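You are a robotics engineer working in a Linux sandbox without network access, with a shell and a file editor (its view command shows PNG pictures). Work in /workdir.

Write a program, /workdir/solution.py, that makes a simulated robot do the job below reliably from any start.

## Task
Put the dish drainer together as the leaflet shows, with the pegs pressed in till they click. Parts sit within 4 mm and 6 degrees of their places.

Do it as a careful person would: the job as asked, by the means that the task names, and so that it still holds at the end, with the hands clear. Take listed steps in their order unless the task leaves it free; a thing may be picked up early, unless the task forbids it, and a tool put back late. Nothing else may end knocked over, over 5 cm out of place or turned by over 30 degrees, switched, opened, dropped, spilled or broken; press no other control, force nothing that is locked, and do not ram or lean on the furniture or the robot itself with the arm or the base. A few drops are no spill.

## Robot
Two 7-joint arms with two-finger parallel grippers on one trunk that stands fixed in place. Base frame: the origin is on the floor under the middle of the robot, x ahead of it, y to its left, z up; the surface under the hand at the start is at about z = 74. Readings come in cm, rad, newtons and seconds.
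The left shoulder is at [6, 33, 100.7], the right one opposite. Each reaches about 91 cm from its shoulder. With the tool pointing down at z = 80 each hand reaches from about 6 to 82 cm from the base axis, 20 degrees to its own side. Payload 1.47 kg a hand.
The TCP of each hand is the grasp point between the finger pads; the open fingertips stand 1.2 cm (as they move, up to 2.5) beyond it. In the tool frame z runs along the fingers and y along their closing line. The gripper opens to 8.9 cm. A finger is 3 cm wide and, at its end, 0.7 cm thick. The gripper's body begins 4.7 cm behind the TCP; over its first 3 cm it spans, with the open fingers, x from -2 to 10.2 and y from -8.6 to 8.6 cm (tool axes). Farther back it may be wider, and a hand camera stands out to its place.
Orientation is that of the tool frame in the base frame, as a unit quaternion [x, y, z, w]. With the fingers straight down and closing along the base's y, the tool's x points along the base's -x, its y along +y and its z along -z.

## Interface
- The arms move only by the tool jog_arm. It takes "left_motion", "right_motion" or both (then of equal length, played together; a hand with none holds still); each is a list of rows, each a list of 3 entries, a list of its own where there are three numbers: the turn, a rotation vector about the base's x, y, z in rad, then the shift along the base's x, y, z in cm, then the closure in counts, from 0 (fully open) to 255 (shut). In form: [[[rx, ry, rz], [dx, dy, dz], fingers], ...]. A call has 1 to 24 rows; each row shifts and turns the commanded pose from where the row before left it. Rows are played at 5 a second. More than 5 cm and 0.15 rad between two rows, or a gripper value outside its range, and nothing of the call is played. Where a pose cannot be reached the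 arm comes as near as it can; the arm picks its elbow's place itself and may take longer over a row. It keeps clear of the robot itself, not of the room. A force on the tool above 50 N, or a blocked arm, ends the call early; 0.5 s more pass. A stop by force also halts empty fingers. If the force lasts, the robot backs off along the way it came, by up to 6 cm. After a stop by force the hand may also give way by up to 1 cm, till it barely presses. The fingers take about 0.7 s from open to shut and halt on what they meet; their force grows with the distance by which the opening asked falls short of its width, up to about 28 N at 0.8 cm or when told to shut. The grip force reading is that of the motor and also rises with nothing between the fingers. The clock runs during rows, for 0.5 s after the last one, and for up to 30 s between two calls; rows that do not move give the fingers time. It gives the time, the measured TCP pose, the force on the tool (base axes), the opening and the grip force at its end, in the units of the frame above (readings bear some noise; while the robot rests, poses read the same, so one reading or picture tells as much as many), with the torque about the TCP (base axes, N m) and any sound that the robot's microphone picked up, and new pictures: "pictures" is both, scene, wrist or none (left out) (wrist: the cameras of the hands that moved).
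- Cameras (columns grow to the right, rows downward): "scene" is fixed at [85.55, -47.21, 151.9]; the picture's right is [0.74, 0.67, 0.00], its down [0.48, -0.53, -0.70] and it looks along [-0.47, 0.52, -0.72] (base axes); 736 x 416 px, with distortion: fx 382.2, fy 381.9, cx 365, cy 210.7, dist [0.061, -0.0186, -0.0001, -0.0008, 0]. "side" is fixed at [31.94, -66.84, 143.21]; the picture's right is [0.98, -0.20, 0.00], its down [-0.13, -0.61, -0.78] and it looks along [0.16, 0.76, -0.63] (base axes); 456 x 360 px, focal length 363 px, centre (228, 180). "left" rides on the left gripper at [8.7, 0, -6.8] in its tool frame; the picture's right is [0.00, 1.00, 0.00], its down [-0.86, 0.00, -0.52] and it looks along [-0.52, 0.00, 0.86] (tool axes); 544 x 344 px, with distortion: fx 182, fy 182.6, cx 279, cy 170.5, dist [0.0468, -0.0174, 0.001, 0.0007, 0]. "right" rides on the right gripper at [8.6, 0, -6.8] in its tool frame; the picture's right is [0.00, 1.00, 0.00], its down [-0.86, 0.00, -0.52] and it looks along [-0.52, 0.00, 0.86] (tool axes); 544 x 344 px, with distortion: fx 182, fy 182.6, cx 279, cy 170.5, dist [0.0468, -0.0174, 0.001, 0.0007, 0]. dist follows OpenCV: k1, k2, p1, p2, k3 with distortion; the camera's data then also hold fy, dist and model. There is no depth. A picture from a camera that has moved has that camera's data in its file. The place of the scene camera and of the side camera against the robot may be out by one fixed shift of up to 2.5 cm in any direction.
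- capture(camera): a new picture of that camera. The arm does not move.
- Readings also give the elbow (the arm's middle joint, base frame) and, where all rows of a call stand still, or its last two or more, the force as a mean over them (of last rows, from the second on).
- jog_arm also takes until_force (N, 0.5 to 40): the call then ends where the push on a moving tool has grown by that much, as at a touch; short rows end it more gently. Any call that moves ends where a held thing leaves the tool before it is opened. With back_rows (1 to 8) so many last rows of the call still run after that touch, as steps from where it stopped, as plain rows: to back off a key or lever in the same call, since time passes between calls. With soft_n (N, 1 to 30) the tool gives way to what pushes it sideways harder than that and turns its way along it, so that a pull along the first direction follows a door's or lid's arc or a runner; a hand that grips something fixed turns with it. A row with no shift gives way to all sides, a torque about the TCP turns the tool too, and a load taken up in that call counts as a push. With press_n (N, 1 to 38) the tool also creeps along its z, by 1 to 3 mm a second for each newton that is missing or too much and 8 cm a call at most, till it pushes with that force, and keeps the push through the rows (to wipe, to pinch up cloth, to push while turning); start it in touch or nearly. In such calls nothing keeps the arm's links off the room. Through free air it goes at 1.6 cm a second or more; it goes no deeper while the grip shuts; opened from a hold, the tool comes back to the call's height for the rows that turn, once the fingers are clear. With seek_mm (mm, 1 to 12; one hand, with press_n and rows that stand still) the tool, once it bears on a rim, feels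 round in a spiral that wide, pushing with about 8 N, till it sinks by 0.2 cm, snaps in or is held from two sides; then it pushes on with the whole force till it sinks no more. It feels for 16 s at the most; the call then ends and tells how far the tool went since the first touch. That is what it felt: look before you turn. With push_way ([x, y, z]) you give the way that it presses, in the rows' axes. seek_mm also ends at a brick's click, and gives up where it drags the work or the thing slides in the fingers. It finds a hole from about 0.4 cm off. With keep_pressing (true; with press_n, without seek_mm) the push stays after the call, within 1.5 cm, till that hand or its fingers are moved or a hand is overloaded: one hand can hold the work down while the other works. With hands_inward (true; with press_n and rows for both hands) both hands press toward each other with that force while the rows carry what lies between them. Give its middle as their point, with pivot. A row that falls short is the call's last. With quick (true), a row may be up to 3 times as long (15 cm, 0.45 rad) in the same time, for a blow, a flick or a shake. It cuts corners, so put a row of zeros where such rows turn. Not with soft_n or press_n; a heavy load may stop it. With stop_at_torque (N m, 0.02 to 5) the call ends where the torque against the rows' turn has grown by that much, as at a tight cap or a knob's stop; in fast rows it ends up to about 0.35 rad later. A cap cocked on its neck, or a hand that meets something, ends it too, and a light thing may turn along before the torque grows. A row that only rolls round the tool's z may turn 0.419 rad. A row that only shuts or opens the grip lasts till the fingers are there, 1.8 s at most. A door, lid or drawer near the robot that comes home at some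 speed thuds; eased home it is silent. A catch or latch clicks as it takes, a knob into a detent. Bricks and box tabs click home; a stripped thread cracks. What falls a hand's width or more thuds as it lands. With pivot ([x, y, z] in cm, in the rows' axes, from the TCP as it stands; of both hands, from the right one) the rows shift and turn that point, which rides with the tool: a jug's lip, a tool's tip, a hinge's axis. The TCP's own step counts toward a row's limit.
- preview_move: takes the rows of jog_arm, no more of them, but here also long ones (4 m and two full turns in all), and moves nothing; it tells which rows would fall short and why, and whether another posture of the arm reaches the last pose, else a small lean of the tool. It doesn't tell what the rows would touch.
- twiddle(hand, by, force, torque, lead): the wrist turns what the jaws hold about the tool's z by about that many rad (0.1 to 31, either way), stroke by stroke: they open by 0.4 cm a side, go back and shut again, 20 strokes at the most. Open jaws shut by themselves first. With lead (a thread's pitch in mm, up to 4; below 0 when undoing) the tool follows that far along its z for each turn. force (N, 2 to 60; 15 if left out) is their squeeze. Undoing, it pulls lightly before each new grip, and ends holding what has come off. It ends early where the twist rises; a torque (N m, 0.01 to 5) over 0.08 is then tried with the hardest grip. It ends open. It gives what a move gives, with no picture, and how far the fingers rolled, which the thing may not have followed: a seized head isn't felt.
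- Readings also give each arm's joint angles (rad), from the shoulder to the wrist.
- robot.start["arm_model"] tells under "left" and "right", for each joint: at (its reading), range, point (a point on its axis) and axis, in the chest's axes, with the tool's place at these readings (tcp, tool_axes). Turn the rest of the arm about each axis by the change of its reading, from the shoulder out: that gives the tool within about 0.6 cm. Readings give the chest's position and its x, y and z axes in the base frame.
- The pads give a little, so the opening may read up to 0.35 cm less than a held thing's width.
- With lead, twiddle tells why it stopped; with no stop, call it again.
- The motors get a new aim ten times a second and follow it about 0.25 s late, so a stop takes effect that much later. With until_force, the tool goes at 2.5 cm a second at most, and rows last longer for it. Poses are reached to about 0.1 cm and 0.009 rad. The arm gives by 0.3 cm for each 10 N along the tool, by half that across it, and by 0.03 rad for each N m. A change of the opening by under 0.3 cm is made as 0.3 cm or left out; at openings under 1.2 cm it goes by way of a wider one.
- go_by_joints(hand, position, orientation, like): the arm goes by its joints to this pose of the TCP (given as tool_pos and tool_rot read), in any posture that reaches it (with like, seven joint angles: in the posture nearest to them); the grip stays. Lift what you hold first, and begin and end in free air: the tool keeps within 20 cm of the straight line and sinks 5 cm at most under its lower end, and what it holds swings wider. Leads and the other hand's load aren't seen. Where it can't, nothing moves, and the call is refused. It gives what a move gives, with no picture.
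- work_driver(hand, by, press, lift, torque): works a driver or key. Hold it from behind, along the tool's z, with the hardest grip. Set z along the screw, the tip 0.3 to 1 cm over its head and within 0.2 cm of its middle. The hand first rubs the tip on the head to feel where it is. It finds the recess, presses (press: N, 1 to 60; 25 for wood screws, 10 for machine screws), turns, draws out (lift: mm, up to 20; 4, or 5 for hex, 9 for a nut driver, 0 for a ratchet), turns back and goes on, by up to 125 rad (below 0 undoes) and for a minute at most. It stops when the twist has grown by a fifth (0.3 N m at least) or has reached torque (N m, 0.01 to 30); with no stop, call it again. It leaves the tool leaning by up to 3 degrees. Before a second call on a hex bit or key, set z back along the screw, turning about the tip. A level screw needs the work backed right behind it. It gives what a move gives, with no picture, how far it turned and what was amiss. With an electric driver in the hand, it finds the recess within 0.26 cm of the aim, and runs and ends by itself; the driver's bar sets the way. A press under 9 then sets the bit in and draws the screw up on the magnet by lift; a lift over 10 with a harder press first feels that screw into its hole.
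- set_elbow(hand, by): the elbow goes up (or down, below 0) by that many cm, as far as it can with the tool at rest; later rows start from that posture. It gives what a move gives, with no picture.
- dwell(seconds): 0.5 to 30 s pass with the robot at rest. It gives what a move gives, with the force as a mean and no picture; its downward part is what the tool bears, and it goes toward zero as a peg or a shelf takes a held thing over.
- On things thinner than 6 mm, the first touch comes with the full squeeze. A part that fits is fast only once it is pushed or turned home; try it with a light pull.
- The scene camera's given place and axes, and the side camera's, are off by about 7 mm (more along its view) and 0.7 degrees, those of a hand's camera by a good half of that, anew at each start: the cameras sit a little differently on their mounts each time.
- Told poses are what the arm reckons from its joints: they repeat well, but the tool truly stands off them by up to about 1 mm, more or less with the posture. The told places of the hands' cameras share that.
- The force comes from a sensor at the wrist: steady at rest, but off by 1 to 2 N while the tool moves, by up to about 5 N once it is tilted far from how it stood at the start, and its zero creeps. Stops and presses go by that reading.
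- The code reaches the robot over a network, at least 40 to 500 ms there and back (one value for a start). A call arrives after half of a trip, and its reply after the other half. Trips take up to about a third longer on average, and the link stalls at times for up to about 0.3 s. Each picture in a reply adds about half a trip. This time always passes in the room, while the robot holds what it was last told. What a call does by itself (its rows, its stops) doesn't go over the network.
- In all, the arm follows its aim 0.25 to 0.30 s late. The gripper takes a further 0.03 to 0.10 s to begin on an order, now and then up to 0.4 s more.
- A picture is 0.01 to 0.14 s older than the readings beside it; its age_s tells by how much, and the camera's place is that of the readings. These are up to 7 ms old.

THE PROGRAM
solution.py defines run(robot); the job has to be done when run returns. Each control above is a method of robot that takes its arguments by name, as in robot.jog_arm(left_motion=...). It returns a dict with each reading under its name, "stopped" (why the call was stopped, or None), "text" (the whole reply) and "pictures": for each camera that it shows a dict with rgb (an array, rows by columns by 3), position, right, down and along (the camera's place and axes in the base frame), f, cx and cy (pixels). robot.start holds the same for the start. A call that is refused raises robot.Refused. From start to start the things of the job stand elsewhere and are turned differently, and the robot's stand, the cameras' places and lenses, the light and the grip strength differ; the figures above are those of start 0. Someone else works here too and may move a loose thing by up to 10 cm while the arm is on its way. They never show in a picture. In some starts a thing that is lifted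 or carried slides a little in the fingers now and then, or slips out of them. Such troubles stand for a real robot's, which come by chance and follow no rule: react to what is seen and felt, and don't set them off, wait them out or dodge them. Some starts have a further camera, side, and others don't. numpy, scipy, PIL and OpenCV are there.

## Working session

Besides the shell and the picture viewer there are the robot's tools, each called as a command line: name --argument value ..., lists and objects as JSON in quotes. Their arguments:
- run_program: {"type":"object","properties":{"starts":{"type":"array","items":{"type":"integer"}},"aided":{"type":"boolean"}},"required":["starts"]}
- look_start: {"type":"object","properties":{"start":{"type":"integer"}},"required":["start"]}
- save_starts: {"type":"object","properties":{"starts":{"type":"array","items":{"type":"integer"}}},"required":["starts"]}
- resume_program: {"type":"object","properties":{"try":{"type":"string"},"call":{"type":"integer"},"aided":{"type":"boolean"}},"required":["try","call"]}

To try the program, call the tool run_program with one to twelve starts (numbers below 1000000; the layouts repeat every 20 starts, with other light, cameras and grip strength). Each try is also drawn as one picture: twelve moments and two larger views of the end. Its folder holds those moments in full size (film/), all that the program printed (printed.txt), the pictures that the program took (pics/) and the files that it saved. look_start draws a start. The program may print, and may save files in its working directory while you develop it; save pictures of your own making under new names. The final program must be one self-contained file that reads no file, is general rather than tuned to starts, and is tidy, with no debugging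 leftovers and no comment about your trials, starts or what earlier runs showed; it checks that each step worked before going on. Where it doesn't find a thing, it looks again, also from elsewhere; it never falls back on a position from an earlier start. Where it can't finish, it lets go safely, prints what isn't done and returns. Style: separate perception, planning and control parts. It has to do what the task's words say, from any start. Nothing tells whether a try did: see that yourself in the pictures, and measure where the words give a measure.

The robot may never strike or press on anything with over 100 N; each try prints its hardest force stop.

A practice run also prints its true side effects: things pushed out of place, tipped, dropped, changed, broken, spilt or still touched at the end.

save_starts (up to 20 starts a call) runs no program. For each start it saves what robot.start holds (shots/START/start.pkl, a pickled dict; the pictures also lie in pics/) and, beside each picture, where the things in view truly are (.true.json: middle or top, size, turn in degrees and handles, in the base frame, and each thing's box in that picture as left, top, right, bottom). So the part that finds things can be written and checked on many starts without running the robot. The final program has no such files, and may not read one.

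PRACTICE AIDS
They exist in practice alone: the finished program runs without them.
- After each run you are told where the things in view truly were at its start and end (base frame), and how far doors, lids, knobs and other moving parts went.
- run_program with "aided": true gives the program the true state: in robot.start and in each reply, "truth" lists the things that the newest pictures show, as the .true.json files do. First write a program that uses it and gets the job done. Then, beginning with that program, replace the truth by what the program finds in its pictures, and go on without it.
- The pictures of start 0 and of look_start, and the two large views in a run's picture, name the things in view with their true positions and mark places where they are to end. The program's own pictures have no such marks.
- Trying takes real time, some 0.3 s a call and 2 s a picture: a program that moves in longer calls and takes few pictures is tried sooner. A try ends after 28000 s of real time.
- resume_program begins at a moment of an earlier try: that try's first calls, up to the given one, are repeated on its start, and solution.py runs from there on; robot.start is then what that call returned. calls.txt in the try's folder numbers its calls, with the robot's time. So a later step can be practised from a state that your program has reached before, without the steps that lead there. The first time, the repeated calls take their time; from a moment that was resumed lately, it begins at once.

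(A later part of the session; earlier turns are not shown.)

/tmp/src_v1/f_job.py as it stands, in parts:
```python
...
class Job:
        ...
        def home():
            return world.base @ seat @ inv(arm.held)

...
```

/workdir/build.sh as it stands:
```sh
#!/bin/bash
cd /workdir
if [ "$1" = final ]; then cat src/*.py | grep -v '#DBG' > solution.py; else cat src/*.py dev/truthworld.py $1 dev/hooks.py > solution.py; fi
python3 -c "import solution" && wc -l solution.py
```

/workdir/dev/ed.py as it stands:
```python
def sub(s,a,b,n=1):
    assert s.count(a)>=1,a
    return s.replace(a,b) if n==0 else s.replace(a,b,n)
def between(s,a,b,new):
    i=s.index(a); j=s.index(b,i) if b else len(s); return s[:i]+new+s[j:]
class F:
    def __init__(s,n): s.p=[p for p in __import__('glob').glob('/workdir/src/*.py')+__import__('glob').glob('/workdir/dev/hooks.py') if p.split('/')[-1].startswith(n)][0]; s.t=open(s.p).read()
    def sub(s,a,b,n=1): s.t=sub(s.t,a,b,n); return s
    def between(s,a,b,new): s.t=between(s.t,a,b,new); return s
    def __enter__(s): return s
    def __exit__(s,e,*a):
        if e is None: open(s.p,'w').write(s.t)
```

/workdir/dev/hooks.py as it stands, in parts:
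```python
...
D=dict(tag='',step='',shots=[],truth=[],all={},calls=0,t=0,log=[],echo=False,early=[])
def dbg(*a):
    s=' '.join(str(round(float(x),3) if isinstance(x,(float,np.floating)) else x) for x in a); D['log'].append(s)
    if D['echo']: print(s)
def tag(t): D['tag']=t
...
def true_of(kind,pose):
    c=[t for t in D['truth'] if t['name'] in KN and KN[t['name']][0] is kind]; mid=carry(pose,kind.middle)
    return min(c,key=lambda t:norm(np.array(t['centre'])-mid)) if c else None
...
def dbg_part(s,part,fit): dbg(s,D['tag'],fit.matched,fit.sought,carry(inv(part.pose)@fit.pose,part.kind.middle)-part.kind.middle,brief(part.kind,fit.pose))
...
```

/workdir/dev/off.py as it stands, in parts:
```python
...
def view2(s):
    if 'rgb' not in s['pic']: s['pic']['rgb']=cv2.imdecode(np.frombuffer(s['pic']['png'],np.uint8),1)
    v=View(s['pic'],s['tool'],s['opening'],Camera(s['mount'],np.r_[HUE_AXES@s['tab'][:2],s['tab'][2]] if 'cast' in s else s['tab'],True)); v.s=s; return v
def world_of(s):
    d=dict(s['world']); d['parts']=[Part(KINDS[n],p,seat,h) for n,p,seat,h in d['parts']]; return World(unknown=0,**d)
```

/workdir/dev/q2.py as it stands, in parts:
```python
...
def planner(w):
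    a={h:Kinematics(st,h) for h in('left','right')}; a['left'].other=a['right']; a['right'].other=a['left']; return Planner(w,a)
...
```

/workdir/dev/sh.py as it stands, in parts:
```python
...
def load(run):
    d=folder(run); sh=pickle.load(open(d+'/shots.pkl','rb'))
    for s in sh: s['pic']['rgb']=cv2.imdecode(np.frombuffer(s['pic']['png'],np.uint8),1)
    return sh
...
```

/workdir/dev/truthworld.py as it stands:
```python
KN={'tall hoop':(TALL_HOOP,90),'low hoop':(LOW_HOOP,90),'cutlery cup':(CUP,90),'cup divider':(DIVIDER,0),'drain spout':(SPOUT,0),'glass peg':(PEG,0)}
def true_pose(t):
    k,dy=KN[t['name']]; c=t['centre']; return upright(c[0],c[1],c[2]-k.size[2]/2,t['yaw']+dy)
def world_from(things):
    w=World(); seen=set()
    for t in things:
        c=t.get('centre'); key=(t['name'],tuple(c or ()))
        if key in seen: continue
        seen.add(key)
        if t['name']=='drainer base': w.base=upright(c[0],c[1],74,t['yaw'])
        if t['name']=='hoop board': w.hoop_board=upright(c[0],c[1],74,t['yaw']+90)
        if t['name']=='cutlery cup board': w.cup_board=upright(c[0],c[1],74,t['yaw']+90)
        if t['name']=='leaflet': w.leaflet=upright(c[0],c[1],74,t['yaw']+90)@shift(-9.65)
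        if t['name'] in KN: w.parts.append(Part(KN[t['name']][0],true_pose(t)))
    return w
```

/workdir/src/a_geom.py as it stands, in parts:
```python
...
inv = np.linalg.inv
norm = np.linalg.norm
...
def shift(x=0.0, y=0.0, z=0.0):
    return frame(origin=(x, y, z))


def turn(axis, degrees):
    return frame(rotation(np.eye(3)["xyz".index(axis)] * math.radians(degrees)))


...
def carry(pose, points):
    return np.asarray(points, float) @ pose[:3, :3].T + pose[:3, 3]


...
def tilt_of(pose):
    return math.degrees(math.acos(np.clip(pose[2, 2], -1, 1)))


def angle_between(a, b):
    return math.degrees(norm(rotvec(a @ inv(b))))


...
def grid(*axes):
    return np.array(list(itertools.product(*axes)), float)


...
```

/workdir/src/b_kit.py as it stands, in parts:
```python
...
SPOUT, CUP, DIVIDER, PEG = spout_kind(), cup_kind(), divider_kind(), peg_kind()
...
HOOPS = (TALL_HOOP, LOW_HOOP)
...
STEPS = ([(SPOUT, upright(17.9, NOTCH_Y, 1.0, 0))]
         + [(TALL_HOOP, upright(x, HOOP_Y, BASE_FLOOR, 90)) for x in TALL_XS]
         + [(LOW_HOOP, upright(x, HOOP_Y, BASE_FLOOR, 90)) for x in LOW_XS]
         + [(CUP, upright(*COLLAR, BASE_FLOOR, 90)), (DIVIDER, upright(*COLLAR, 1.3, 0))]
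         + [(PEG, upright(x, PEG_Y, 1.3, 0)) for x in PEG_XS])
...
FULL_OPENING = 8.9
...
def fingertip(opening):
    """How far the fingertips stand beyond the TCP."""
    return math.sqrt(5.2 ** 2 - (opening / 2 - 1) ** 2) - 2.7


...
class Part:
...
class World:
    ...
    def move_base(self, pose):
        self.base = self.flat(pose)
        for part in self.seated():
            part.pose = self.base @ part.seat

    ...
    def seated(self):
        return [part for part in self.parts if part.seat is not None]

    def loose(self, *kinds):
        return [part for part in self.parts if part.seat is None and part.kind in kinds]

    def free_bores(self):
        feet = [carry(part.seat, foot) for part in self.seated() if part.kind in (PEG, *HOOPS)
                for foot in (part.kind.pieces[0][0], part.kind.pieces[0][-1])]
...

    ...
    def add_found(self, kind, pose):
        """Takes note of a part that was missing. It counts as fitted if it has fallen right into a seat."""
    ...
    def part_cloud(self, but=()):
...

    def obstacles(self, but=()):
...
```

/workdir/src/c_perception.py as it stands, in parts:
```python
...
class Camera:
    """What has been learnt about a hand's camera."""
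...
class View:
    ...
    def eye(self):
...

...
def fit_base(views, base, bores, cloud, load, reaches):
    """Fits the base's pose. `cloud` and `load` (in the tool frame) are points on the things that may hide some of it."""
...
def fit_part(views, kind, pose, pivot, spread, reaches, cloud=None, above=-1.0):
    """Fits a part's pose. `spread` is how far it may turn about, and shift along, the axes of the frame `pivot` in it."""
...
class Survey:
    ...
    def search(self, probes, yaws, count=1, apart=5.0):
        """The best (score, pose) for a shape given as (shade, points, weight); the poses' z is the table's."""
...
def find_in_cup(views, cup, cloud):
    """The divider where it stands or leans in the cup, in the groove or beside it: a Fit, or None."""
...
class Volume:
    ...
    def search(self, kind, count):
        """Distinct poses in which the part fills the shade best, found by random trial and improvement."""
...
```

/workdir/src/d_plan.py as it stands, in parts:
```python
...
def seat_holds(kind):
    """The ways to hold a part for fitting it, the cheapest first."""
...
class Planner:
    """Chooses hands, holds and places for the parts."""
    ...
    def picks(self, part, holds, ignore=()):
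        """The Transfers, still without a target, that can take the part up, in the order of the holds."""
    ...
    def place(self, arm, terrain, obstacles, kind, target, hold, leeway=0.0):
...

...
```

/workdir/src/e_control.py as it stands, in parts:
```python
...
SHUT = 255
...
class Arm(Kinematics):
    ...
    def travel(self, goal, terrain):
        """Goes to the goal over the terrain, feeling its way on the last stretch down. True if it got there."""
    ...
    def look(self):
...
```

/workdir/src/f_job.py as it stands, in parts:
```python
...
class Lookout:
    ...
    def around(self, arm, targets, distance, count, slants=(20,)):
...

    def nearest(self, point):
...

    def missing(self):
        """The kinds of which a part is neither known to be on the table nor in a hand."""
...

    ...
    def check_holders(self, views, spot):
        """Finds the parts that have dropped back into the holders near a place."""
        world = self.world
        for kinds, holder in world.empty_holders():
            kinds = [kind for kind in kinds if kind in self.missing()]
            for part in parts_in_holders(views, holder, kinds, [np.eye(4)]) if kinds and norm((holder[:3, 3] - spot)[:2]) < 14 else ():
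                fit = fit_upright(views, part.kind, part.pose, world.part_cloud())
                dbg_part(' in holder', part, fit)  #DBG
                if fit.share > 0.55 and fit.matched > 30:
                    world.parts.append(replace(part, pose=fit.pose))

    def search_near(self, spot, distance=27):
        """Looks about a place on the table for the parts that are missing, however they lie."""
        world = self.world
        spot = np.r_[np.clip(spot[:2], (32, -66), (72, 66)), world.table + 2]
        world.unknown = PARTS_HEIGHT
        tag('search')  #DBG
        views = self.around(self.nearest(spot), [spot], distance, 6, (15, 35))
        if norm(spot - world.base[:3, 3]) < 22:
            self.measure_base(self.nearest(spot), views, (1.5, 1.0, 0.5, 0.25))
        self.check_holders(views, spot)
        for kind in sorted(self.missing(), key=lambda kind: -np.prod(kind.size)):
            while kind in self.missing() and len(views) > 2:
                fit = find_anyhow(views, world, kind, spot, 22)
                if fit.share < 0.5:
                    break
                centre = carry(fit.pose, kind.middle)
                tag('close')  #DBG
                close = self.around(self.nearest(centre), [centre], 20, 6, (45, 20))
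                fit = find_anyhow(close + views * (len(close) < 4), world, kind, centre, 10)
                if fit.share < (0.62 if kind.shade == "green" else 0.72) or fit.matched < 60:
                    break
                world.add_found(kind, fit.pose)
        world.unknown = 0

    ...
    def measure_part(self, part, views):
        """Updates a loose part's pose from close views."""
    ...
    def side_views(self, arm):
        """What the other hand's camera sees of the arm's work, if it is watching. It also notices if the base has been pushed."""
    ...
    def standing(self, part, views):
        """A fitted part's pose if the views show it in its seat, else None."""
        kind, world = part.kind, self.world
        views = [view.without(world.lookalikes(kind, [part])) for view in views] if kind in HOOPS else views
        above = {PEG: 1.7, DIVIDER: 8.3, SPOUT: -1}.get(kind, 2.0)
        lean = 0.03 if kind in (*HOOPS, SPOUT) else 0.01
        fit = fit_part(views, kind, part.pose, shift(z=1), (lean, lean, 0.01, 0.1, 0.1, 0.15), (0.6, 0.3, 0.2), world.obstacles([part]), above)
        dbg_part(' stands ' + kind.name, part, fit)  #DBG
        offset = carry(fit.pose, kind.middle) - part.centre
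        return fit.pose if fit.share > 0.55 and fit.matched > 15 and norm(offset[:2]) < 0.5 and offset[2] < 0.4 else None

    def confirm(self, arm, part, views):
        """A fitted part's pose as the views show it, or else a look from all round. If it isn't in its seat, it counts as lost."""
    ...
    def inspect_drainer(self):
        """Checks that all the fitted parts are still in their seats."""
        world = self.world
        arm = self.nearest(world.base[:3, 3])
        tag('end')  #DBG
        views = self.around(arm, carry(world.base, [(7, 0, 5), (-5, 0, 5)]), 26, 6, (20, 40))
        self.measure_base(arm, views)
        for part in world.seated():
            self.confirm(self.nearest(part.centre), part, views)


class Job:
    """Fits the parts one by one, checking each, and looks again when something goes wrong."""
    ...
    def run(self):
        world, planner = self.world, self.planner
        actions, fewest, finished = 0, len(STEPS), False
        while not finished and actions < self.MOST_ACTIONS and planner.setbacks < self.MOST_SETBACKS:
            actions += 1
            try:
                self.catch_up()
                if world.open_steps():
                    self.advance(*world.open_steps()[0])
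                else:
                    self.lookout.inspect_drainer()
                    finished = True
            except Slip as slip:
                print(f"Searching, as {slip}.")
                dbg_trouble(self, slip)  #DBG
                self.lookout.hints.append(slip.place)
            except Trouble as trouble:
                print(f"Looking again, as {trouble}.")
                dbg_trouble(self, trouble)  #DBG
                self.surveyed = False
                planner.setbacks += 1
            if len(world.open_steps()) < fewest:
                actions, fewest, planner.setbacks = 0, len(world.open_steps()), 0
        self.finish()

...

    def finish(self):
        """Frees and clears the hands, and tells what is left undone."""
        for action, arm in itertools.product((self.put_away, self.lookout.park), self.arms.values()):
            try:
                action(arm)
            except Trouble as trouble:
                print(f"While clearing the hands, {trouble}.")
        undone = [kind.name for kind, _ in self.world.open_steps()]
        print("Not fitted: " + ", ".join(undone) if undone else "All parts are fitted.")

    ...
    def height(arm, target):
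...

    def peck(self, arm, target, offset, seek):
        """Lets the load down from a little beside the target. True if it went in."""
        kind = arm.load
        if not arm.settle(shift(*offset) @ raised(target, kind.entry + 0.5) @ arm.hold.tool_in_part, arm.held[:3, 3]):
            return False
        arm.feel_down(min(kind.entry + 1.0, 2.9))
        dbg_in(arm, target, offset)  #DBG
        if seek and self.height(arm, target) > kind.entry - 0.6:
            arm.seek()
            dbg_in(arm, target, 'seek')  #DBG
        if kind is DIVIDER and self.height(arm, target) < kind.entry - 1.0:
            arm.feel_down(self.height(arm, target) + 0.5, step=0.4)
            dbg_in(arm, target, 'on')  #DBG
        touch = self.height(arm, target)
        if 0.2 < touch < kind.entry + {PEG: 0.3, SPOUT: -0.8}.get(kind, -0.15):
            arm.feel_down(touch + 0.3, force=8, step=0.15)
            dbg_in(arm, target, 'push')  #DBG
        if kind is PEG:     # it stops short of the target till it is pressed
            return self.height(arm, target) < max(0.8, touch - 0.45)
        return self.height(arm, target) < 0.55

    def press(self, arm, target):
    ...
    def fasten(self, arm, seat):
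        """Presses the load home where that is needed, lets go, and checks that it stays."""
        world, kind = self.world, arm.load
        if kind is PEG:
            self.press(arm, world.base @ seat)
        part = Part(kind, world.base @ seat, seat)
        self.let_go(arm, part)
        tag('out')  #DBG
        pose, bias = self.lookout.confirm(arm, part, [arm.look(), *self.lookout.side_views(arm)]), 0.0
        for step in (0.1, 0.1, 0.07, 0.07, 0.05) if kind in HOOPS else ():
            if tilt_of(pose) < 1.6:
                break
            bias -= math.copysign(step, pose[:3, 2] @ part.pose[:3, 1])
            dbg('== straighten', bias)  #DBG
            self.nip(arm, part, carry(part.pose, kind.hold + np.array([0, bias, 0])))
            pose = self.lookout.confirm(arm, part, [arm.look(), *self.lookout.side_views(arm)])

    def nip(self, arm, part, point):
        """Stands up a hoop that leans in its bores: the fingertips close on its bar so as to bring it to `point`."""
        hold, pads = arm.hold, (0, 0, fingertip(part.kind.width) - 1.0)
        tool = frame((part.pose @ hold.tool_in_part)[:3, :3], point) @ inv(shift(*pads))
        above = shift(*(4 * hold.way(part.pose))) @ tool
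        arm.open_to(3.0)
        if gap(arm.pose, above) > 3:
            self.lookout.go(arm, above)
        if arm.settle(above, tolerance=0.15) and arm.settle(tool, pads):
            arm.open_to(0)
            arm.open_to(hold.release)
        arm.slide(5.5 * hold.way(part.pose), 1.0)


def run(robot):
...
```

```bash
cd /workdir; PYTHONPATH=dev python3 - <<'E'
from ed import F
with F('f_') as f:
    # 1: what counts as in
    f.sub('''        return self.height(arm, target) < 0.55
''','''        beside_groove = kind is DIVIDER and abs((inv(target) @ arm.pose @ arm.held)[1, 3]) > 0.3
        return self.height(arm, target) < (0.32 if kind is CUP else 0.55) and not beside_groove
''')
    # 2: standing
    f.sub('''        offset = carry(fit.pose, kind.middle) - part.centre
        return fit.pose if fit.share > 0.55 and fit.matched > 15 and norm(offset[:2]) < 0.5 and offset[2] < 0.4 else None
''','''        limits = {CUP: (0.3, 0.3, 0.32), DIVIDER: (0.5, 0.22, 0.4)}.get(kind, (0.5, 0.5, 0.4))
        offset = (carry(inv(part.pose) @ fit.pose, kind.middle) - kind.middle) / limits
        return fit.pose if fit.share > 0.55 and fit.matched > 15 and norm(offset[:2]) < 1 and offset[2] < 1 else None
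''')
    # 3: divider in the cup
    f.sub('''                    world.parts.append(replace(part, pose=fit.pose))

''','''                    world.parts.append(replace(part, pose=fit.pose))

    def check_cup(self, spot):
        """Finds the divider if it has got into the fitted cup near a place."""
        world = self.world
        for cup in world.seated():
            if cup.kind is CUP and DIVIDER in self.missing() and norm((cup.centre - spot)[:2]) < 14:
                tag('cup')  #DBG
                mouth = carry(cup.pose, (0, 0, CUP.size[2] - 1))
                fit = find_in_cup(self.around(self.nearest(mouth), [mouth], 18, 5, (15, 30)), cup.pose, world.obstacles())
                if fit:
                    world.add_found(DIVIDER, fit.pose)

''')
    f.sub('''        self.check_holders(views, spot)
''','''        self.check_holders(views, spot)
        self.check_cup(spot)
''')
    # 4: final straightening
    f.sub('''        """Checks that all the fitted parts are still in their seats."""''','''        """Checks that all the fitted parts are still in their seats. Returns (part, its pose as seen) for each."""''')
    f.sub('''        for part in world.seated():
            self.confirm(self.nearest(part.centre), part, views)
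''','''        return [(part, self.confirm(self.nearest(part.centre), part, views)) for part in world.seated()]
''')
    f.sub('''                    self.lookout.inspect_drainer()
''','''                    self.check_result()
''')
    f.sub('''    def finish(self):
''','''    def check_result(self):
        """Inspects the finished drainer, and stands up the hoops that lean."""
        for _ in range(3):
            leaning = [(part, pose) for part, pose in self.lookout.inspect_drainer() if part.kind in HOOPS and tilt_of(pose) > 2.8]
            plans = [(part, pose, self.planner.level_pick(part)) for part, pose in leaning]
            if not any(plan for _, _, plan in plans):
                return
            for part, pose, plan in plans:
                if plan:
                    self.straighten(plan.arm, plan.hold, part, pose)

    def finish(self):
''')
    f.between('''        pose, bias = self.lookout.confirm(''','''    def nip(''','''        pose = self.lookout.confirm(arm, part, [arm.look(), *self.lookout.side_views(arm)])
        if kind in HOOPS:
            self.straighten(arm, arm.hold, part, pose)

    def straighten(self, arm, hold, part, pose):
        """Stands up a hoop, seen at `pose`, for as long as it leans in its bores."""
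        bias = 0.0
        for step in (0.1, 0.1, 0.07, 0.07, 0.05):
            if tilt_of(pose) < 1.6:
                break
            bias -= math.copysign(step, pose[:3, 2] @ part.pose[:3, 1])
            dbg('== straighten', bias)  #DBG
            self.nip(arm, hold, part, carry(part.pose, part.kind.hold + np.array([0, bias, 0])))
            pose = self.lookout.confirm(arm, part, [arm.look(), *self.lookout.side_views(arm)])

''')
    f.sub('''    def nip(self, arm, part, point):
        """Stands up a hoop that leans in its bores: the fingertips close on its bar so as to bring it to `point`."""
        hold, pads = arm.hold, (0, 0, fingertip(part.kind.width) - 1.0)
''','''    def nip(self, arm, hold, part, point):
        """Closes the fingertips on a hoop's bar so as to bring it to `point`, and lets go again."""
        pads = (0, 0, fingertip(part.kind.width) - 1.0)
''')
E
grep -n "def side_views" -A20 src/f_job.py | head -5
```

```text
225:    def side_views(self, arm):
226-        """What the other hand's camera sees of the arm's work, if it is watching. It also notices if the base has been pushed."""
227-        world = self.world
228-        if arm.other.parked:
229-            return []
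```

```bash
cd /workdir; PYTHONPATH=dev python3 - <<'E'
from ed import F
with F('f_') as f:
    f.between('''    def search(self, needed):''','''    def measure_part(''','''    def search(self, needed):
        """Looks for missing parts at the hinted places, and then, with free hands, all over the table for the needed kind."""
        start, just_lost = (self.hints or [self.world.base[:3, 3]])[-1], bool(self.hints)
        while self.hints and self.missing():
            self.search_near(self.hints.pop())
        self.hints = []
        if needed not in self.missing() or any(arm.load for arm in self.arms.values()) or self.world.loose(needed) and not just_lost:
            return
        for spot in sorted(next(self.sweeps), key=lambda spot: norm(spot - start[:2])):
            if needed in self.missing():
                self.search_near(spot, 30 if abs(spot[1]) < 50 else 38)

''')
    f.sub('''                 [((45, 45), 20, 0), ((48, 8), -45, -10), ((66, 18), 0, -25)]]
''','''                 [((45, 45), 20, 0), ((48, 8), -45, -10), ((66, 18), 0, -25)]]
    SWEEPS = [grid((38, 60), range(-60, 61, 24)), grid((32, 50, 68), range(-48, 49, 24))]       # the places looked at in a search
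''')
    f.sub('''        self.disagreement = None    # between''','''        self.sweeps = itertools.cycle(self.SWEEPS)
        self.disagreement = None    # between''')
    f.sub('''        if not self.world.loose(kind):
            raise Trouble''','''        if not self.world.loose(kind):
            self.planner.setbacks += 2      # the whole table has been searched
            raise Trouble''')
with F('e_') as f:
    f.sub('''            self.travel(pose, terrain)
''','''            self.travel(pose @ turn("z", 60), terrain)      # a tool that is already there isn't moved by its joints
''')
with F('d_') as f:
    f.sub('''    def resting_poses(''','''    def level_pick(self, part):
        """A Transfer whose fingers close level on a fitted part, and so get in between its neighbours; or None."""
        return next(self.picks(part, [hold for hold in seat_holds(part.kind) if abs(hold.tool_in_part[2, 1]) < 0.01]), None)

    def resting_poses(''')
with F('b_') as f:
    f.between('''            offset = carry(pose, kind.middle) - carry(self.base @ seat, kind.middle)''','''                self.parts.append(Part(kind, self.base @ seat, seat))''','''            if is_seated(kind, pose, self.base @ seat):
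''')
E
grep -n "def add_found" -A10 src/b_kit.py
```

```text
272:    def add_found(self, kind, pose):
273-        """Takes note of a part that was missing. It counts as fitted if it has fallen right into a seat."""
274-        for seat in (seat @ turn("z", angle) for step, seat in self.open_steps() if step is kind for angle in kind.turns):
275-            if is_seated(kind, pose, self.base @ seat):
276-                self.parts.append(Part(kind, self.base @ seat, seat))
277-                return
278-        self.parts.append(Part(kind, self.rested(kind, pose)))
279-
280-    def lookalikes(self, kind, but=()):
281-        """Points on the known things that could be taken for a part of this kind."""
282-        things = [(part.pose, part.kind.cloud) for part in self.parts if part.kind.shade == kind.shade and part not in but]
```

```bash
cd /workdir; PYTHONPATH=dev python3 - <<'E'
from ed import F
with F('b_') as f:
    f.sub('''            if is_seated(kind, pose, self.base @ seat):
''','''            if sits_in(kind, inv(self.base @ seat) @ pose):
''')
    f.sub('''@dataclass(eq=False)
class Part:''','''def sits_in(kind, pose):
    """True if a part with this pose in its seat's frame is home."""
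    offset = carry(pose, kind.middle) - kind.middle
    askew = tilt_of(pose) if kind is PEG else angle_between(pose, np.eye(4))
    beside_groove = kind is DIVIDER and abs(carry(pose, kind.hold)[1]) > 0.35
    return norm(offset[:2]) < 0.45 and offset[2] < 0.25 and askew < 7 and not beside_groove


@dataclass(eq=False)
class Part:''')
E
cat > dev/exp7.py <<'E'

def _resumed(robot):
    import pickle
    RUN,CALL=open('/workdir/dev/resume.txt').read().split()
    shots=pickle.load(open(f'/workdir/runs/{RUN}/shots.pkl','rb')); shots=[s for s in shots if s['call']<=int(CALL)]
    job=Job(robot); K={k.name:k for k,_ in STEPS}
    d=dict(shots[-1]['world']); d['parts']=[Part(K[n],p,seat,h) for n,p,seat,h in d['parts']]
    for k,v in d.items(): setattr(job.world,k,v)
    job.world.unknown=0; job.surveyed=True; D['world']=job.world
    for h,arm in job.arms.items():
        s=[s for s in shots if s['hand']==h][-1]; arm.camera=Camera(s['mount'],s['tab'],True)
        arm.closure=int(np.clip(round(SHUT*(1-arm.opening/FULL_OPENING)),0,SHUT))
    job.run()
run=_resumed
E
sed -n 1,40p src/c_perception.py | grep -n "class Camera" -A12; python3 - <<'E'
import pickle
for r in ('030_start15','030_start16'):
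    sh=pickle.load(open(f'/workdir/runs/{r}/shots.pkl','rb'))
    print([(s['call'],s['tag'],s['hand'][0],len([p for p in s['world']['parts'] if p[2] is not None])) for s in sh if s['world'] and s['tag'].startswith(('11peg_out','11peg_end'))][:12])
E
grep -n -E "^(58[0-9]|59[0-9]) " runs/030_start15/calls.txt | head -20
```

```text
18:class Camera:
19-    """What has been learnt about a hand's camera."""
20-    mount: np.ndarray = field(default_factory=lambda: np.eye(4))    # its true pose in the frame of its told pose
21-    table: np.ndarray = field(default_factory=lambda: np.zeros(3))  # hue and brightness of the table in its pictures
22-    calibrated: bool = False
23-
24-
25-class View:
26-    """A picture from a hand's camera, with the pose that it was taken from."""
27-
28-    def __init__(self, picture, tool, opening, camera):
29-        axes = np.c_[picture["right"], picture["down"], picture["along"]]
30-        self.told = frame(Rotation.from_matrix(axes).as_matrix(), picture["position"])
[(591, '11peg_out', 'r', 12), (592, '11peg_out', 'l', 12), (597, '11peg_end', 'l', 12), (599, '11peg_end', 'l', 12), (601, '11peg_end', 'l', 12), (604, '11peg_end', 'l', 12), (607, '11peg_end', 'l', 12), (609, '11peg_end', 'l', 12)]
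[(543, '11peg_out', 'r', 12), (544, '11peg_out', 'l', 12), (549, '11peg_end', 'l', 12), (551, '11peg_end', 'l', 12), (553, '11peg_end', 'l', 12), (556, '11peg_end', 'l', 12), (558, '11peg_end', 'l', 12), (561, '11peg_end', 'l', 12)]
580:580 1040.9 s jog_arm
581:581 1042.0 s jog_arm
582:582 1043.2 s jog_arm
583:583 1044.3 s jog_arm
584:584 1045.4 s jog_arm
585:585 1046.5 s jog_arm
586:586 1049.1 s jog_arm
587:587 1051.8 s jog_arm
588:588 1055.4 s jog_arm
589:589 1057.1 s jog_arm
590:590 1059.0 s jog_arm
591:591 1059.3 s capture
592:592 1059.8 s capture
593:593 1063.7 s jog_arm
594:594 1065.5 s jog_arm
595:595 1067.2 s set_elbow
596:596 1070.5 s jog_arm
597:597 1070.8 s capture
598:598 1074.1 s jog_arm
599:599 1074.4 s capture
```

```bash
cd /workdir; cat > dev/mkres.py <<'E'
import sys,pickle,base64
RUN,CALL=sys.argv[1:3]
shots=[s for s in pickle.load(open(f'/workdir/runs/{RUN}/shots.pkl','rb')) if s['call']<=int(CALL)]
def L(x):
    if hasattr(x,'tolist'): return ('A',x.tolist())
    if isinstance(x,dict): return {k:L(v) for k,v in x.items()}
    if isinstance(x,(list,tuple)): return [L(v) for v in x]
    return x
st=L(dict(world=shots[-1]['world'],cams={h:[(s['mount'],s['tab']) for s in shots if s['hand']==h][-1] for h in('left','right')}))
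open('/workdir/dev/exp7.py','w').write(f'''
def _resumed(robot):
    def U(x):
        if isinstance(x,tuple): return np.array(x[1])
        if isinstance(x,dict): return {{k:U(v) for k,v in x.items()}}
        if isinstance(x,list): return [U(v) for v in x]
        return x
    st=U({st!r})
    job=Job(robot); K={{k.name:k for k,_ in STEPS}}
    d=st['world']; d['parts']=[Part(K[n],p,seat,h) for n,p,seat,h in d['parts']]
    for k,v in d.items(): setattr(job.world,k,v)
    job.world.unknown=0; job.surveyed=True; D['world']=job.world
    for h,arm in job.arms.items():
        arm.camera=Camera(*st['cams'][h],True)
        arm.closure=int(np.clip(round(SHUT*(1-arm.opening/FULL_OPENING)),0,SHUT))
    job.run()
run=_resumed
''')
E
python3 dev/mkres.py 030_start15 592; ./build.sh dev/exp7.py; tail -5 solution.py
```

```text
2744 solution.py
    try: _run(Spy(robot))
    except Exception: dbg(traceback.format_exc()); raise
    finally:
        dbg('END t',D['t'],'calls',D['calls'],'pics',len(D['shots']))
        pickle.dump(D['shots'],open('shots.pkl','wb')); open('log.txt','w').write('\n'.join(D['log'])+'\n')
```

resume_program --try "030_start15" --call 592 --aided true

```text
start 15: the program ran to its end; ended at 1102 s after 20 calls; force stops 0; side effects: none; picture: runs/031_start15/film.png
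truly, at the start (base frame, cm): drainer base middle [63.9, 0.2, 75.6], turned -109.0 degrees; tall hoop middle [67.3, 44.5, 79.8], turned -78.0 degrees; tall hoop middle [70.5, 29.9, 79.8], turned -78.0 degrees; tall hoop middle [54.0, 34.0, 79.8], turned -78.0 degrees; tall hoop middle [55.6, 26.6, 79.8], turned -78.0 degrees; low hoop middle [68.9, 37.2, 78.1], turned -78.0 degrees; low hoop middle [52.5, 41.3, 78.1], turned -78.0 degrees; cutlery cup middle [56.6, -33.2, 79.6], turned -40.0 degrees; cup divider middle [48.6, -37.6, 80.5], turned -90.0 degrees; drain spout middle [69.4, -43.6, 76.0], turned -146.0 degrees; glass peg middle [69.7, -24.1, 80.8], turned 90.0 degrees; glass peg middle [69.6, -30.6, 80.8], turned 90.0 degrees; glass peg middle [69.6, -37.1, 80.8], turned 90.0 degrees; hoop board middle [61.5, 35.6, 75.6], turned -78.0 degrees; pepperoni pizza slice middle [66.5, -65.0, 76.0], turned -87.0 degrees
truly, at the end (base frame, cm): drainer base middle [63.9, 0.2, 75.6], turned -109.0 degrees; tall hoop middle [67.6, 1.9, 79.8], turned -109.0 degrees; tall hoop middle [68.8, 5.2, 79.8], turned -109.0 degrees; tall hoop middle [70.0, 8.7, 79.8], turned -109.0 degrees; tall hoop middle [71.0, 11.7, 79.8], turned -109.0 degrees; low hoop middle [65.3, -5.0, 78.1], turned -109.0 degrees; low hoop middle [66.5, -1.6, 78.1], turned -109.0 degrees; cutlery cup middle [64.3, -11.6, 79.6], turned -109.0 degrees; cup divider middle [64.4, -11.6, 80.9], turned -109.0 degrees; drain spout middle [52.8, -14.9, 75.9], turned -109.0 degrees; glass peg middle [60.7, 13.6, 81.0], turned 41.0 degrees; glass peg middle [57.9, 5.5, 81.0], turned 42.0 degrees; glass peg middle [55.2, -2.6, 81.0], turned 41.0 degrees
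All parts are fitted.
```

```bash
cd /workdir; cat runs/031_start15/log.txt | cut -c1-160; cat dev/endtilt.py | head -30
```

```text
 base end 220 262 [-0.   -0.16  0.02] -0.11 [0.   0.03 0.02 0.05] T d=[ 0.05 -0.05] yaw=-0.1
 stands spout end 164 232 [-0.02  0.12 -0.3 ] T d=[ 0.04 -0.27  0.11] yaw=-0.3 tilt=4/1.6
 stands tall hoop end 101 157 [-0.03 -0.31 -0.35] T d=[-0.03 -0.04  0.37] yaw=-0.6 tilt=5/2.2 BAD
 stands tall hoop end 115 135 [ 0.04 -0.02 -0.05] T d=[-0.07  0.09  0.07] yaw=-0.1 tilt=0/0.0
 stands tall hoop end 123 154 [ 0.05 -0.07 -0.02] T d=[-0.08  0.04  0.04] yaw=-0.1 tilt=0/0.4
 stands tall hoop end 135 170 [-0.09 -0.05 -0.11] T d=[-0.01  0.11  0.13] yaw=-0.1 tilt=0/0.5
 stands low hoop end 69 80 [-0.   -0.06 -0.13] T d=[0.   0.06 0.15] yaw=-0.5 tilt=0/0.9
 stands low hoop end 83 95 [ 0.   -0.05 -0.09] T d=[-0.04  0.04  0.11] yaw=-0.3 tilt=0/0.6
 stands cup end 194 260 [ 0.03 -0.02 -0.14] T d=[-0.07  0.14  0.11] yaw=0.1 tilt=0/0.8
 stands divider end 85 93 [ 0.15 -0.07  0.13] T d=[ 0.01  0.02 -0.13] yaw=0.1 tilt=0/0.5
 stands peg end 212 222 [0.08 0.09 0.03] T d=[-0.08  0.02 -0.03] yaw=0.0 tilt=1/0.7
 stands peg end 199 205 [ 0.06  0.03 -0.03] T d=[-0.05  0.01  0.03] yaw=0.0 tilt=0/0.3
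 stands peg end 173 193 [ 0.15  0.04 -0.09] T d=[-0.06 -0.    0.09] yaw=0.0 tilt=1/1.4
END t 1102.1 calls 20 pics 6
import sys,glob,pickle,numpy as np
for d in sorted(glob.glob('/workdir/runs/0[01]*_start*'))[-int(sys.argv[1]):]:
    try: sh=pickle.load(open(d+'/shots.pkl','rb'))
    except Exception: continue
    T={}
    for s in sh:
        if s['tag'].endswith('end'):
            for t in s['truth']: T[t['name']]=t
    if 'drainer base' not in T: continue
    b=T['drainer base']; a=np.radians(b['yaw']); R=np.array([[np.cos(a),np.sin(a)],[-np.sin(a),np.cos(a)]])
    print(d[-11:],' '.join(f"{n.split()[-2][:1] if n[-1].isdigit() else n.split()[-1][:3]}{t.get('tilt',0) or 0}({(R@(np.array(t['centre'][:2])-b['centre'][:2]))[0]:.2f})" for n,t in sorted(T.items()) if 'hoop' in n and 'board' not in n))
print(sorted(T)); print(T[[n for n in T if 'cup' in n][0]])
```

```bash
cd /workdir; PYTHONPATH=dev python3 - <<'E'
from ed import F
with F('f_') as f:
    f.sub('''part.kind in HOOPS and tilt_of(pose) > 2.8]''','''part.kind in HOOPS and abs(lean_of(part, pose)) > 2.8]''')
    f.sub('''            if tilt_of(pose) < 1.6:
                break
            bias -= math.copysign(step, pose[:3, 2] @ part.pose[:3, 1])
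''','''            if abs(lean_of(part, pose)) < 1.8:
                break
            bias -= math.copysign(step, lean_of(part, pose))
''')
    f.sub('''class Lookout:''','''def lean_of(hoop, pose):
    """By how many degrees a fitted hoop that is seen at `pose` leans along its y, judged by its bar."""
    _, y, z = carry(inv(hoop.pose) @ pose, hoop.kind.hold)
    return math.degrees(math.atan2(y, z - 1))


class Lookout:''')
E
./build.sh dev/exp7.py
```

```text
2750 solution.py
```

resume_program --try "030_start15" --call 592 --aided true

```text
start 15: the program ran to its end; ended at 1167 s after 59 calls; force stops 0; side effects: none; picture: runs/032_start15/film.png
truly, at the start (base frame, cm): drainer base middle [63.9, 0.2, 75.6], turned -109.0 degrees; tall hoop middle [67.3, 44.5, 79.8], turned -78.0 degrees; tall hoop middle [70.5, 29.9, 79.8], turned -78.0 degrees; tall hoop middle [54.0, 34.0, 79.8], turned -78.0 degrees; tall hoop middle [55.6, 26.6, 79.8], turned -78.0 degrees; low hoop middle [68.9, 37.2, 78.1], turned -78.0 degrees; low hoop middle [52.5, 41.3, 78.1], turned -78.0 degrees; cutlery cup middle [56.6, -33.2, 79.6], turned -40.0 degrees; cup divider middle [48.6, -37.6, 80.5], turned -90.0 degrees; drain spout middle [69.4, -43.6, 76.0], turned -146.0 degrees; glass peg middle [69.7, -24.1, 80.8], turned 90.0 degrees; glass peg middle [69.6, -30.6, 80.8], turned 90.0 degrees; glass peg middle [69.6, -37.1, 80.8], turned 90.0 degrees; hoop board middle [61.5, 35.6, 75.6], turned -78.0 degrees; pepperoni pizza slice middle [66.5, -65.0, 76.0], turned -87.0 degrees
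truly, at the end (base frame, cm): drainer base middle [63.9, 0.2, 75.6], turned -109.0 degrees; tall hoop middle [67.6, 1.9, 79.8], turned -109.0 degrees; tall hoop middle [68.8, 5.2, 79.8], turned -109.0 degrees; tall hoop middle [70.0, 8.7, 79.8], turned -109.0 degrees; tall hoop middle [71.1, 12.1, 79.8], turned -109.0 degrees; low hoop middle [65.3, -5.0, 78.1], turned -109.0 degrees; low hoop middle [66.5, -1.6, 78.1], turned -109.0 degrees; cutlery cup middle [64.3, -11.6, 79.6], turned -109.0 degrees; cup divider middle [64.4, -11.6, 80.9], turned -109.0 degrees; drain spout middle [52.8, -14.9, 75.9], turned -109.0 degrees; glass peg middle [60.7, 13.6, 81.0], turned 41.0 degrees; glass peg middle [57.9, 5.5, 81.0], turned 42.0 degrees; glass peg middle [55.2, -2.6, 81.0], turned 41.0 degrees
All parts are fitted.
```

```bash
cd /workdir; cat runs/032_start15/log.txt | cut -c1-160 | grep -v -E "peg|low|cup|divi|spout"
```

```text
 base end 225 264 [-0.01 -0.17  0.02] -0.07 [0.   0.03 0.01 0.05] T d=[ 0.05 -0.04] yaw=-0.1
 stands tall hoop end 78 155 [-0.03 -0.2  -0.57] T d=[-0.01 -0.18  0.59] yaw=-1.2 tilt=5/0.5 BAD
 stands tall hoop again 112 128 [ 0.02 -0.36 -0.  ] T d=[-0.06 -0.01  0.02] yaw=0.4 tilt=5/4.6
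 stands tall hoop again 114 135 [ 0.04 -0.03 -0.1 ] T d=[-0.06  0.09  0.12] yaw=-0.0 tilt=0/0.3
 stands tall hoop again 123 149 [ 0.06 -0.08 -0.04] T d=[-0.07  0.04  0.06] yaw=-0.2 tilt=0/0.2
 stands tall hoop again 138 165 [-0.07 -0.04 -0.1 ] T d=[-0.02  0.1   0.11] yaw=-0.1 tilt=0/0.4
== straighten 0.1
 stands tall hoop again 22 28 [ 0.02 -0.11 -0.01] T d=[-0.09  0.15  0.03] yaw=-0.8 tilt=0/0.3
 base end 224 265 [-0.01  0.01  0.03] 0.04 [0.   0.03 0.01 0.05] T d=[ 0.06 -0.04] yaw=-0.2
 stands tall hoop end 115 151 [ 0.02 -0.01 -0.1 ] T d=[-0.09  0.04  0.12] yaw=-0.6 tilt=0/0.4
 stands tall hoop end 114 140 [ 0.04 -0.02 -0.07] T d=[-0.06  0.07  0.09] yaw=-0.1 tilt=0/0.2
 stands tall hoop end 123 148 [ 0.06 -0.07 -0.03] T d=[-0.08  0.02  0.05] yaw=-0.1 tilt=0/0.4
 stands tall hoop end 135 167 [-0.08 -0.05 -0.08] T d=[-0.    0.09  0.1 ] yaw=-0.1 tilt=0/0.5
END t 1166.8 calls 59 pics 17
```

```bash
cd /workdir; PYTHONPATH=dev python3 - <<'E'
from ed import F
with F('f_') as f:
    f.between('''        fit = fit_part(views, kind, part.pose, shift(z=1), (lean''','''        dbg_part(' stands ''','''        guesses = [part.pose @ shift(z=1) @ turn("x", angle) @ shift(z=-1) for angle in ((0, 4, -4) if kind in HOOPS and len(views) > 2 else (0,))]
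        fits = [fit_part(views, kind, guess, shift(z=1), (lean, lean, 0.01, 0.1, 0.1, 0.15), (0.6, 0.3, 0.2), world.obstacles([part]), above)
                for guess in guesses]
        fit = max(fits, key=lambda fit: fit.matched)
''')
E
cat > dev/s6.py <<'E'
from off import *
class L(Lookout):
    def __init__(s,w): s.world=w
for r in sys.argv[1:]:
    sh=load(r); vs=[view2(s) for s in sh if s['tag'].endswith('end')][:6]
    if not vs: continue
    w=world_of(vs[-1].s); D['truth']=vs[-1].s['truth']; D['echo']=False
    fit=fit_base(vs,w.base,w.free_bores(),w.part_cloud(),None,(1,.5,.25)); w.move_base(fit.pose)
    out=[]
    for p in w.seated():
        if p.kind in HOOPS:
            pose=L(w).standing(p,vs); t=true_of(p.kind,p.pose)
            out.append('None' if pose is None else f"{lean_of(p,pose):.1f}"+(f"({t.get('tilt')})" if t else ''))
    print(r,out)
E
cd dev; OMP_NUM_THREADS=1 python3 s6.py 31.15 32.15 30.10 30.11 30.12 30.13 30.14 30.15 30.18 30.19 27.47 27.21 25.22 22.23
```

```text
31.15 ['-5.0(5)', '-0.0(0)', '-0.6(0)', '-0.3(0)', '-1.1(0)', '-1.0(0)']
32.15 ['-5.0(5)', '-0.2(0)', '-0.6(0)', '-0.4(0)', '-1.2(0)', '-1.0(0)']
30.10 ['-0.0', '0.1', '-0.2', '-0.1', '-0.7', '-0.4']
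30.11 ['0.1', '0.3', '0.0', '0.0', '0.2', '0.1']
30.12 ['-0.3', '0.3', '0.1', '-0.2', '-0.3', '0.3']
30.13 ['-0.1', '0.1', '-0.4', '-0.5', '-0.6', '-0.8']
30.14 ['-0.2', '0.0', '-0.2', '-0.1', '-0.3', '0.0']
30.15 ['-4.9', '-0.4', '-0.8', '-0.5', '-1.3', '-1.2']
30.18 ['-0.2', '-0.6', '-0.4', '-0.2', '-0.3', '-0.3']
30.19 ['0.1', '0.0', '-0.1', '-0.4', '-0.3', '-0.4']
27.47 ['-0.1(0)', '4.7(5)', '4.7(5)', '-0.1(0)', '0.4(0)', '-0.2(0)']
25.22 ['-0.2(0)', '-0.0(0)', '2.2(2)', '-0.0(0)', '-0.2(0)', '-0.6(0)']
22.23 ['0.3(0)', '0.3(0)', '0.6(0)', '0.7(0)', '-3.9(4)', '0.7(0)']
```

```bash
cd /workdir; python3 - <<'E'
import pickle
for r in ('027_start47',):
    sh=pickle.load(open(f'/workdir/runs/{r}/shots.pkl','rb'))
    print([(s['call'],s['tag'],s['hand'][0],len([p for p in s['world']['parts'] if p[2] is not None])) for s in sh if s['world'] and s['tag'].startswith(('11peg'))][-10:])
E
tail -1 runs/027_start47/calls.txt; tail -1 runs/027_start47/log.txt; python3 dev/mkres.py 030_start16 544; ./build.sh dev/exp7.py
```

```text
[(2067, '11peg_near', 'r', 11), (2068, '11peg_near', 'l', 11), (2078, '11peg_out', 'r', 12), (2079, '11peg_out', 'l', 12), (2084, '11peg_end', 'l', 12), (2086, '11peg_end', 'l', 12), (2088, '11peg_end', 'l', 12), (2090, '11peg_end', 'l', 12), (2092, '11peg_end', 'l', 12), (2094, '11peg_end', 'l', 12)]
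2097 3933.1 s jog_arm
END t 3933.1 calls 2097 pics 591
2753 solution.py
```

resume_program --try "030_start16" --call 544 --aided true

```text
start 16: the program ran to its end; ended at 1046 s after 126 calls; force stops 0; side effects: none; picture: runs/033_start16/film.png
truly, at the start (base frame, cm): drainer base middle [51.8, 7.1, 75.6], turned -88.0 degrees; tall hoop middle [53.4, 47.1, 79.8], turned -94.0 degrees; tall hoop middle [52.5, 32.1, 79.8], turned -94.0 degrees; tall hoop middle [37.8, 40.6, 79.8], turned -94.0 degrees; tall hoop middle [37.3, 33.1, 79.8], turned -94.0 degrees; low hoop middle [52.9, 39.6, 78.1], turned -94.0 degrees; low hoop middle [38.3, 48.1, 78.1], turned -94.0 degrees; cutlery cup middle [36.4, -16.1, 79.5], turned -32.0 degrees; cup divider middle [32.9, -34.2, 80.5], turned -94.0 degrees; drain spout middle [60.6, -28.3, 75.6], turned -30.0 degrees; glass peg middle [54.8, -22.2, 80.8], turned 86.0 degrees; glass peg middle [54.4, -28.7, 80.8], turned 86.0 degrees; glass peg middle [53.9, -35.2, 80.8], turned 86.0 degrees; hoop board middle [45.4, 40.1, 75.6], turned -94.0 degrees; leaflet middle [77.7, 15.7, 87.3], turned -94.0 degrees; cutlery cup board middle [43.3, -29.4, 75.7], turned -94.0 degrees
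truly, at the end (base frame, cm): drainer base middle [51.8, 7.1, 75.6], turned -88.0 degrees; tall hoop middle [54.7, 9.9, 79.8], turned -88.0 degrees; tall hoop middle [54.6, 13.5, 79.8], turned -88.0 degrees; tall hoop middle [54.5, 17.1, 79.8], turned -88.0 degrees; tall hoop middle [54.4, 20.7, 79.8], turned -88.0 degrees; low hoop middle [54.9, 2.7, 78.1], turned -88.0 degrees; low hoop middle [54.8, 6.3, 78.1], turned -88.0 degrees; cutlery cup middle [56.4, -4.1, 79.6], turned -88.0 degrees; cup divider middle [56.4, -4.2, 80.9], turned -88.0 degrees; drain spout middle [46.8, -11.0, 75.9], turned -88.0 degrees; glass peg middle [44.0, 18.3, 81.0], turned 45.0 degrees; glass peg middle [44.3, 9.9, 81.0], turned 63.0 degrees; glass peg middle [44.6, 1.4, 81.0], turned 32.0 degrees; hoop board middle [45.4, 40.1, 75.6], turned -94.0 degrees; pepperoni pizza slice middle [51.5, -60.0, 76.0], turned -87.0 degrees; cutlery cup board middle [43.3, -29.4, 75.7], turned -94.0 degrees
Searching, as the divider isn't in its seat.
All parts are fitted.
```

```bash
cd /workdir; cat runs/033_start16/log.txt | cut -c1-180 | grep -v -E "stands (peg|low|tall|spout)" | head -80
```

```text
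 base end 146 221 [-0.14 -0.    0.04] 0.19 [0.   0.02 0.02 0.03] T d=[-0.01  0.14] yaw=-0.3
 stands cup end 149 219 [ 0.04 -0.04 -0.  ] T d=[-0.06 -0.12 -0.03] yaw=-0.5 tilt=0/0.5
 stands divider end 66 127 [ 0.04 -0.03  0.36] T d=[-0.33 -0.65 -0.36] yaw=0.4 tilt=0/0.3 BAD
 stands divider again 111 119 [-0.3  -0.49  0.02] T d=[ 0.01 -0.19 -0.01] yaw=0.1 tilt=0/1.7
TROUBLE again the divider isn't in its seat call 39
 base search 207 245 [ 0.25  0.06 -0.03] -0.37 [0.   0.03 0.02 0.03] T d=[-0.26  0.08] yaw=0.1
 in cup 223 251 [ 0.66 -0.05  0.38  0.64 -0.09  9.38]
== 11div_ right cost 0.0 lean 0 w 0.3 at [ 0.   0.  10.3] fitting True aside False t 940.2 call 65
 part see 166 199 [ 0.08 -0.06  0.02] T d=[-0.01  0.01  0.03] yaw=0.4 tilt=0/1.1
   latest 45 49
 part pre 223 266 [ 0.03 -0.02 -0.  ] T d=[-0.05  0.03  0.03] yaw=0.0 tilt=0/1.4
   latest 74 74
 part at 291 334 [ 0.06 -0.05  0.  ] T d=[-0.11  0.07  0.03] yaw=-0.8 tilt=0/2.1
   latest 77 81
 grip 0.28 25.5 [-0.6  0.7 -0.5]
 held lift 0.28 prior T d=[-0.    0.02  0.21] yaw=0.2 tilt=1/2.0 30/30 -> T d=[ 0.   -0.06  0.21] yaw=0.2 tilt=1/2.0
 base hover 33 36 [-0.21 -0.01  0.01] 0.04 [0.01 0.18 0.04 0.06] T d=[-0.05  0.08] yaw=0.0
 held hover 0.28 prior T d=[ 0.08 -0.03  0.2 ] yaw=0.4 tilt=2/0.3 49/51 -> T d=[ 0.11 -0.06  0.2 ] yaw=0.4 tilt=2/0.5
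 watcher (array([ 41.18,   1.53, 101.33]), 58)
  ELBOW 91 near jog_arm left [-18.61, 18.69, 109.5] [-0.375, -1.368, 0.962, 2.642, 0.244, 1.133, 0.607]
 base near 57 57 [ 0.04 -0.01  0.  ] -0.02 [0.01 0.18 0.03 0.05] T d=[-0.09  0.09] yaw=0.1
  side base 22 28 [-0.05 -0.07  0.02] T d=[-0.04  0.16] yaw=-0.7
 held near 0.28 prior T d=[-0.02 -0.15  0.09] yaw=0.1 tilt=1/0.1 | 49/50 [-0.04 -0.03  0.  ] [-0.1  0.3] | 75/96 [ 0.01 -0.04  0.01] [-0.1  0. ] | 97/110 [ 0.16 -0.04 -1.17] [-0.1 
 in [0 0] [-0.05  0.01  6.86] call 103
 in on [-0.09 -0.02 -0.1 ] call 104
  side base 26 30 [-0.07  0.02  0.03] T d=[-0.02  0.07] yaw=-0.3
 stands divider out 50 52 [ 0.01 -0.02  0.2 ] T d=[-0.18 -0.09 -0.2 ] yaw=-0.1 tilt=0/0.1
 base end 176 223 [-0.08 -0.02  0.06] 0.32 [0.   0.02 0.02 0.03] T d=[-0.    0.11] yaw=-0.3
 stands cup end 153 218 [ 0.09 -0.1   0.13] T d=[-0.03 -0.07 -0.16] yaw=-0.7 tilt=0/0.6
 stands divider end 114 121 [-0.17 -0.02  0.16] T d=[-0.1  -0.03 -0.16] yaw=0.0 tilt=0/0.7
END t 1046.4 calls 126 pics 38
```

```bash
cd /workdir; cat >> dev/exp7.py <<'E'
_insp=Lookout.inspect_drainer
def _fake(self):
    r=_insp(self)
    if not D.get('faked'):
        D['faked']=1; r=[(p,q@turn('x',4*(-1)**i) if p.kind in HOOPS else q) for i,(p,q) in enumerate(r)]
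    return r
Lookout.inspect_drainer=_fake
_lp=Planner.level_pick
def _lp2(self,part):
    t=_lp(self,part); dbg('== level',part.kind.name,part.seat[0,3],t and (t.arm.hand,t.opening,t.cost)); return t
Planner.level_pick=_lp2
E
tail -12 dev/exp7.py > dev/fake.txt; python3 dev/mkres.py 030_start15 592; cat dev/fake.txt | sed -n '/^_insp/,$p' >> dev/exp7.py; ./build.sh dev/exp7.py; tail -14 dev/exp7.py | cut -c1-100
```

```text
2764 solution.py
        arm.closure=int(np.clip(round(SHUT*(1-arm.opening/FULL_OPENING)),0,SHUT))
    job.run()
run=_resumed
_insp=Lookout.inspect_drainer
def _fake(self):
    r=_insp(self)
    if not D.get('faked'):
        D['faked']=1; r=[(p,q@turn('x',4*(-1)**i) if p.kind in HOOPS else q) for i,(p,q) in enumerat
    return r
Lookout.inspect_drainer=_fake
_lp=Planner.level_pick
def _lp2(self,part):
    t=_lp(self,part); dbg('== level',part.kind.name,part.seat[0,3],t and (t.arm.hand,t.opening,t.cos
Planner.level_pick=_lp2
```

resume_program --try "030_start15" --call 592 --aided true

```text
start 15: the program ran to its end; ended at 1257 s after 116 calls; force stops 0; side effects: none; picture: runs/034_start15/film.png
truly, at the start (base frame, cm): drainer base middle [63.9, 0.2, 75.6], turned -109.0 degrees; tall hoop middle [67.3, 44.5, 79.8], turned -78.0 degrees; tall hoop middle [70.5, 29.9, 79.8], turned -78.0 degrees; tall hoop middle [54.0, 34.0, 79.8], turned -78.0 degrees; tall hoop middle [55.6, 26.6, 79.8], turned -78.0 degrees; low hoop middle [68.9, 37.2, 78.1], turned -78.0 degrees; low hoop middle [52.5, 41.3, 78.1], turned -78.0 degrees; cutlery cup middle [56.6, -33.2, 79.6], turned -40.0 degrees; cup divider middle [48.6, -37.6, 80.5], turned -90.0 degrees; drain spout middle [69.4, -43.6, 76.0], turned -146.0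 degrees; glass peg middle [69.7, -24.1, 80.8], turned 90.0 degrees; glass peg middle [69.6, -30.6, 80.8], turned 90.0 degrees; glass peg middle [69.6, -37.1, 80.8], turned 90.0 degrees; hoop board middle [61.5, 35.6, 75.6], turned -78.0 degrees; pepperoni pizza slice middle [66.5, -65.0, 76.0], turned -87.0 degrees
truly, at the end (base frame, cm): drainer base middle [63.9, 0.2, 75.6], turned -109.0 degrees; tall hoop middle [67.6, 1.9, 79.8], turned -109.0 degrees; tall hoop middle [68.8, 5.2, 79.8], turned -109.0 degrees; tall hoop middle [70.0, 8.7, 79.8], turned -109.0 degrees; tall hoop middle [71.2, 12.2, 79.8], turned -109.0 degrees; low hoop middle [65.3, -5.0, 78.1], turned -108.0 degrees; low hoop middle [66.5, -1.6, 78.1], turned -109.0 degrees; cutlery cup middle [64.3, -11.6, 79.6], turned -109.0 degrees; cup divider middle [64.4, -11.6, 80.9], turned -109.0 degrees; drain spout middle [52.8, -14.9, 75.9], turned -109.0 degrees; glass peg middle [60.7, 13.6, 81.0], turned 41.0 degrees; glass peg middle [57.9, 5.5, 81.0], turned 42.0 degrees; glass peg middle [55.2, -2.6, 81.0], turned 41.0 degrees
All parts are fitted.
```

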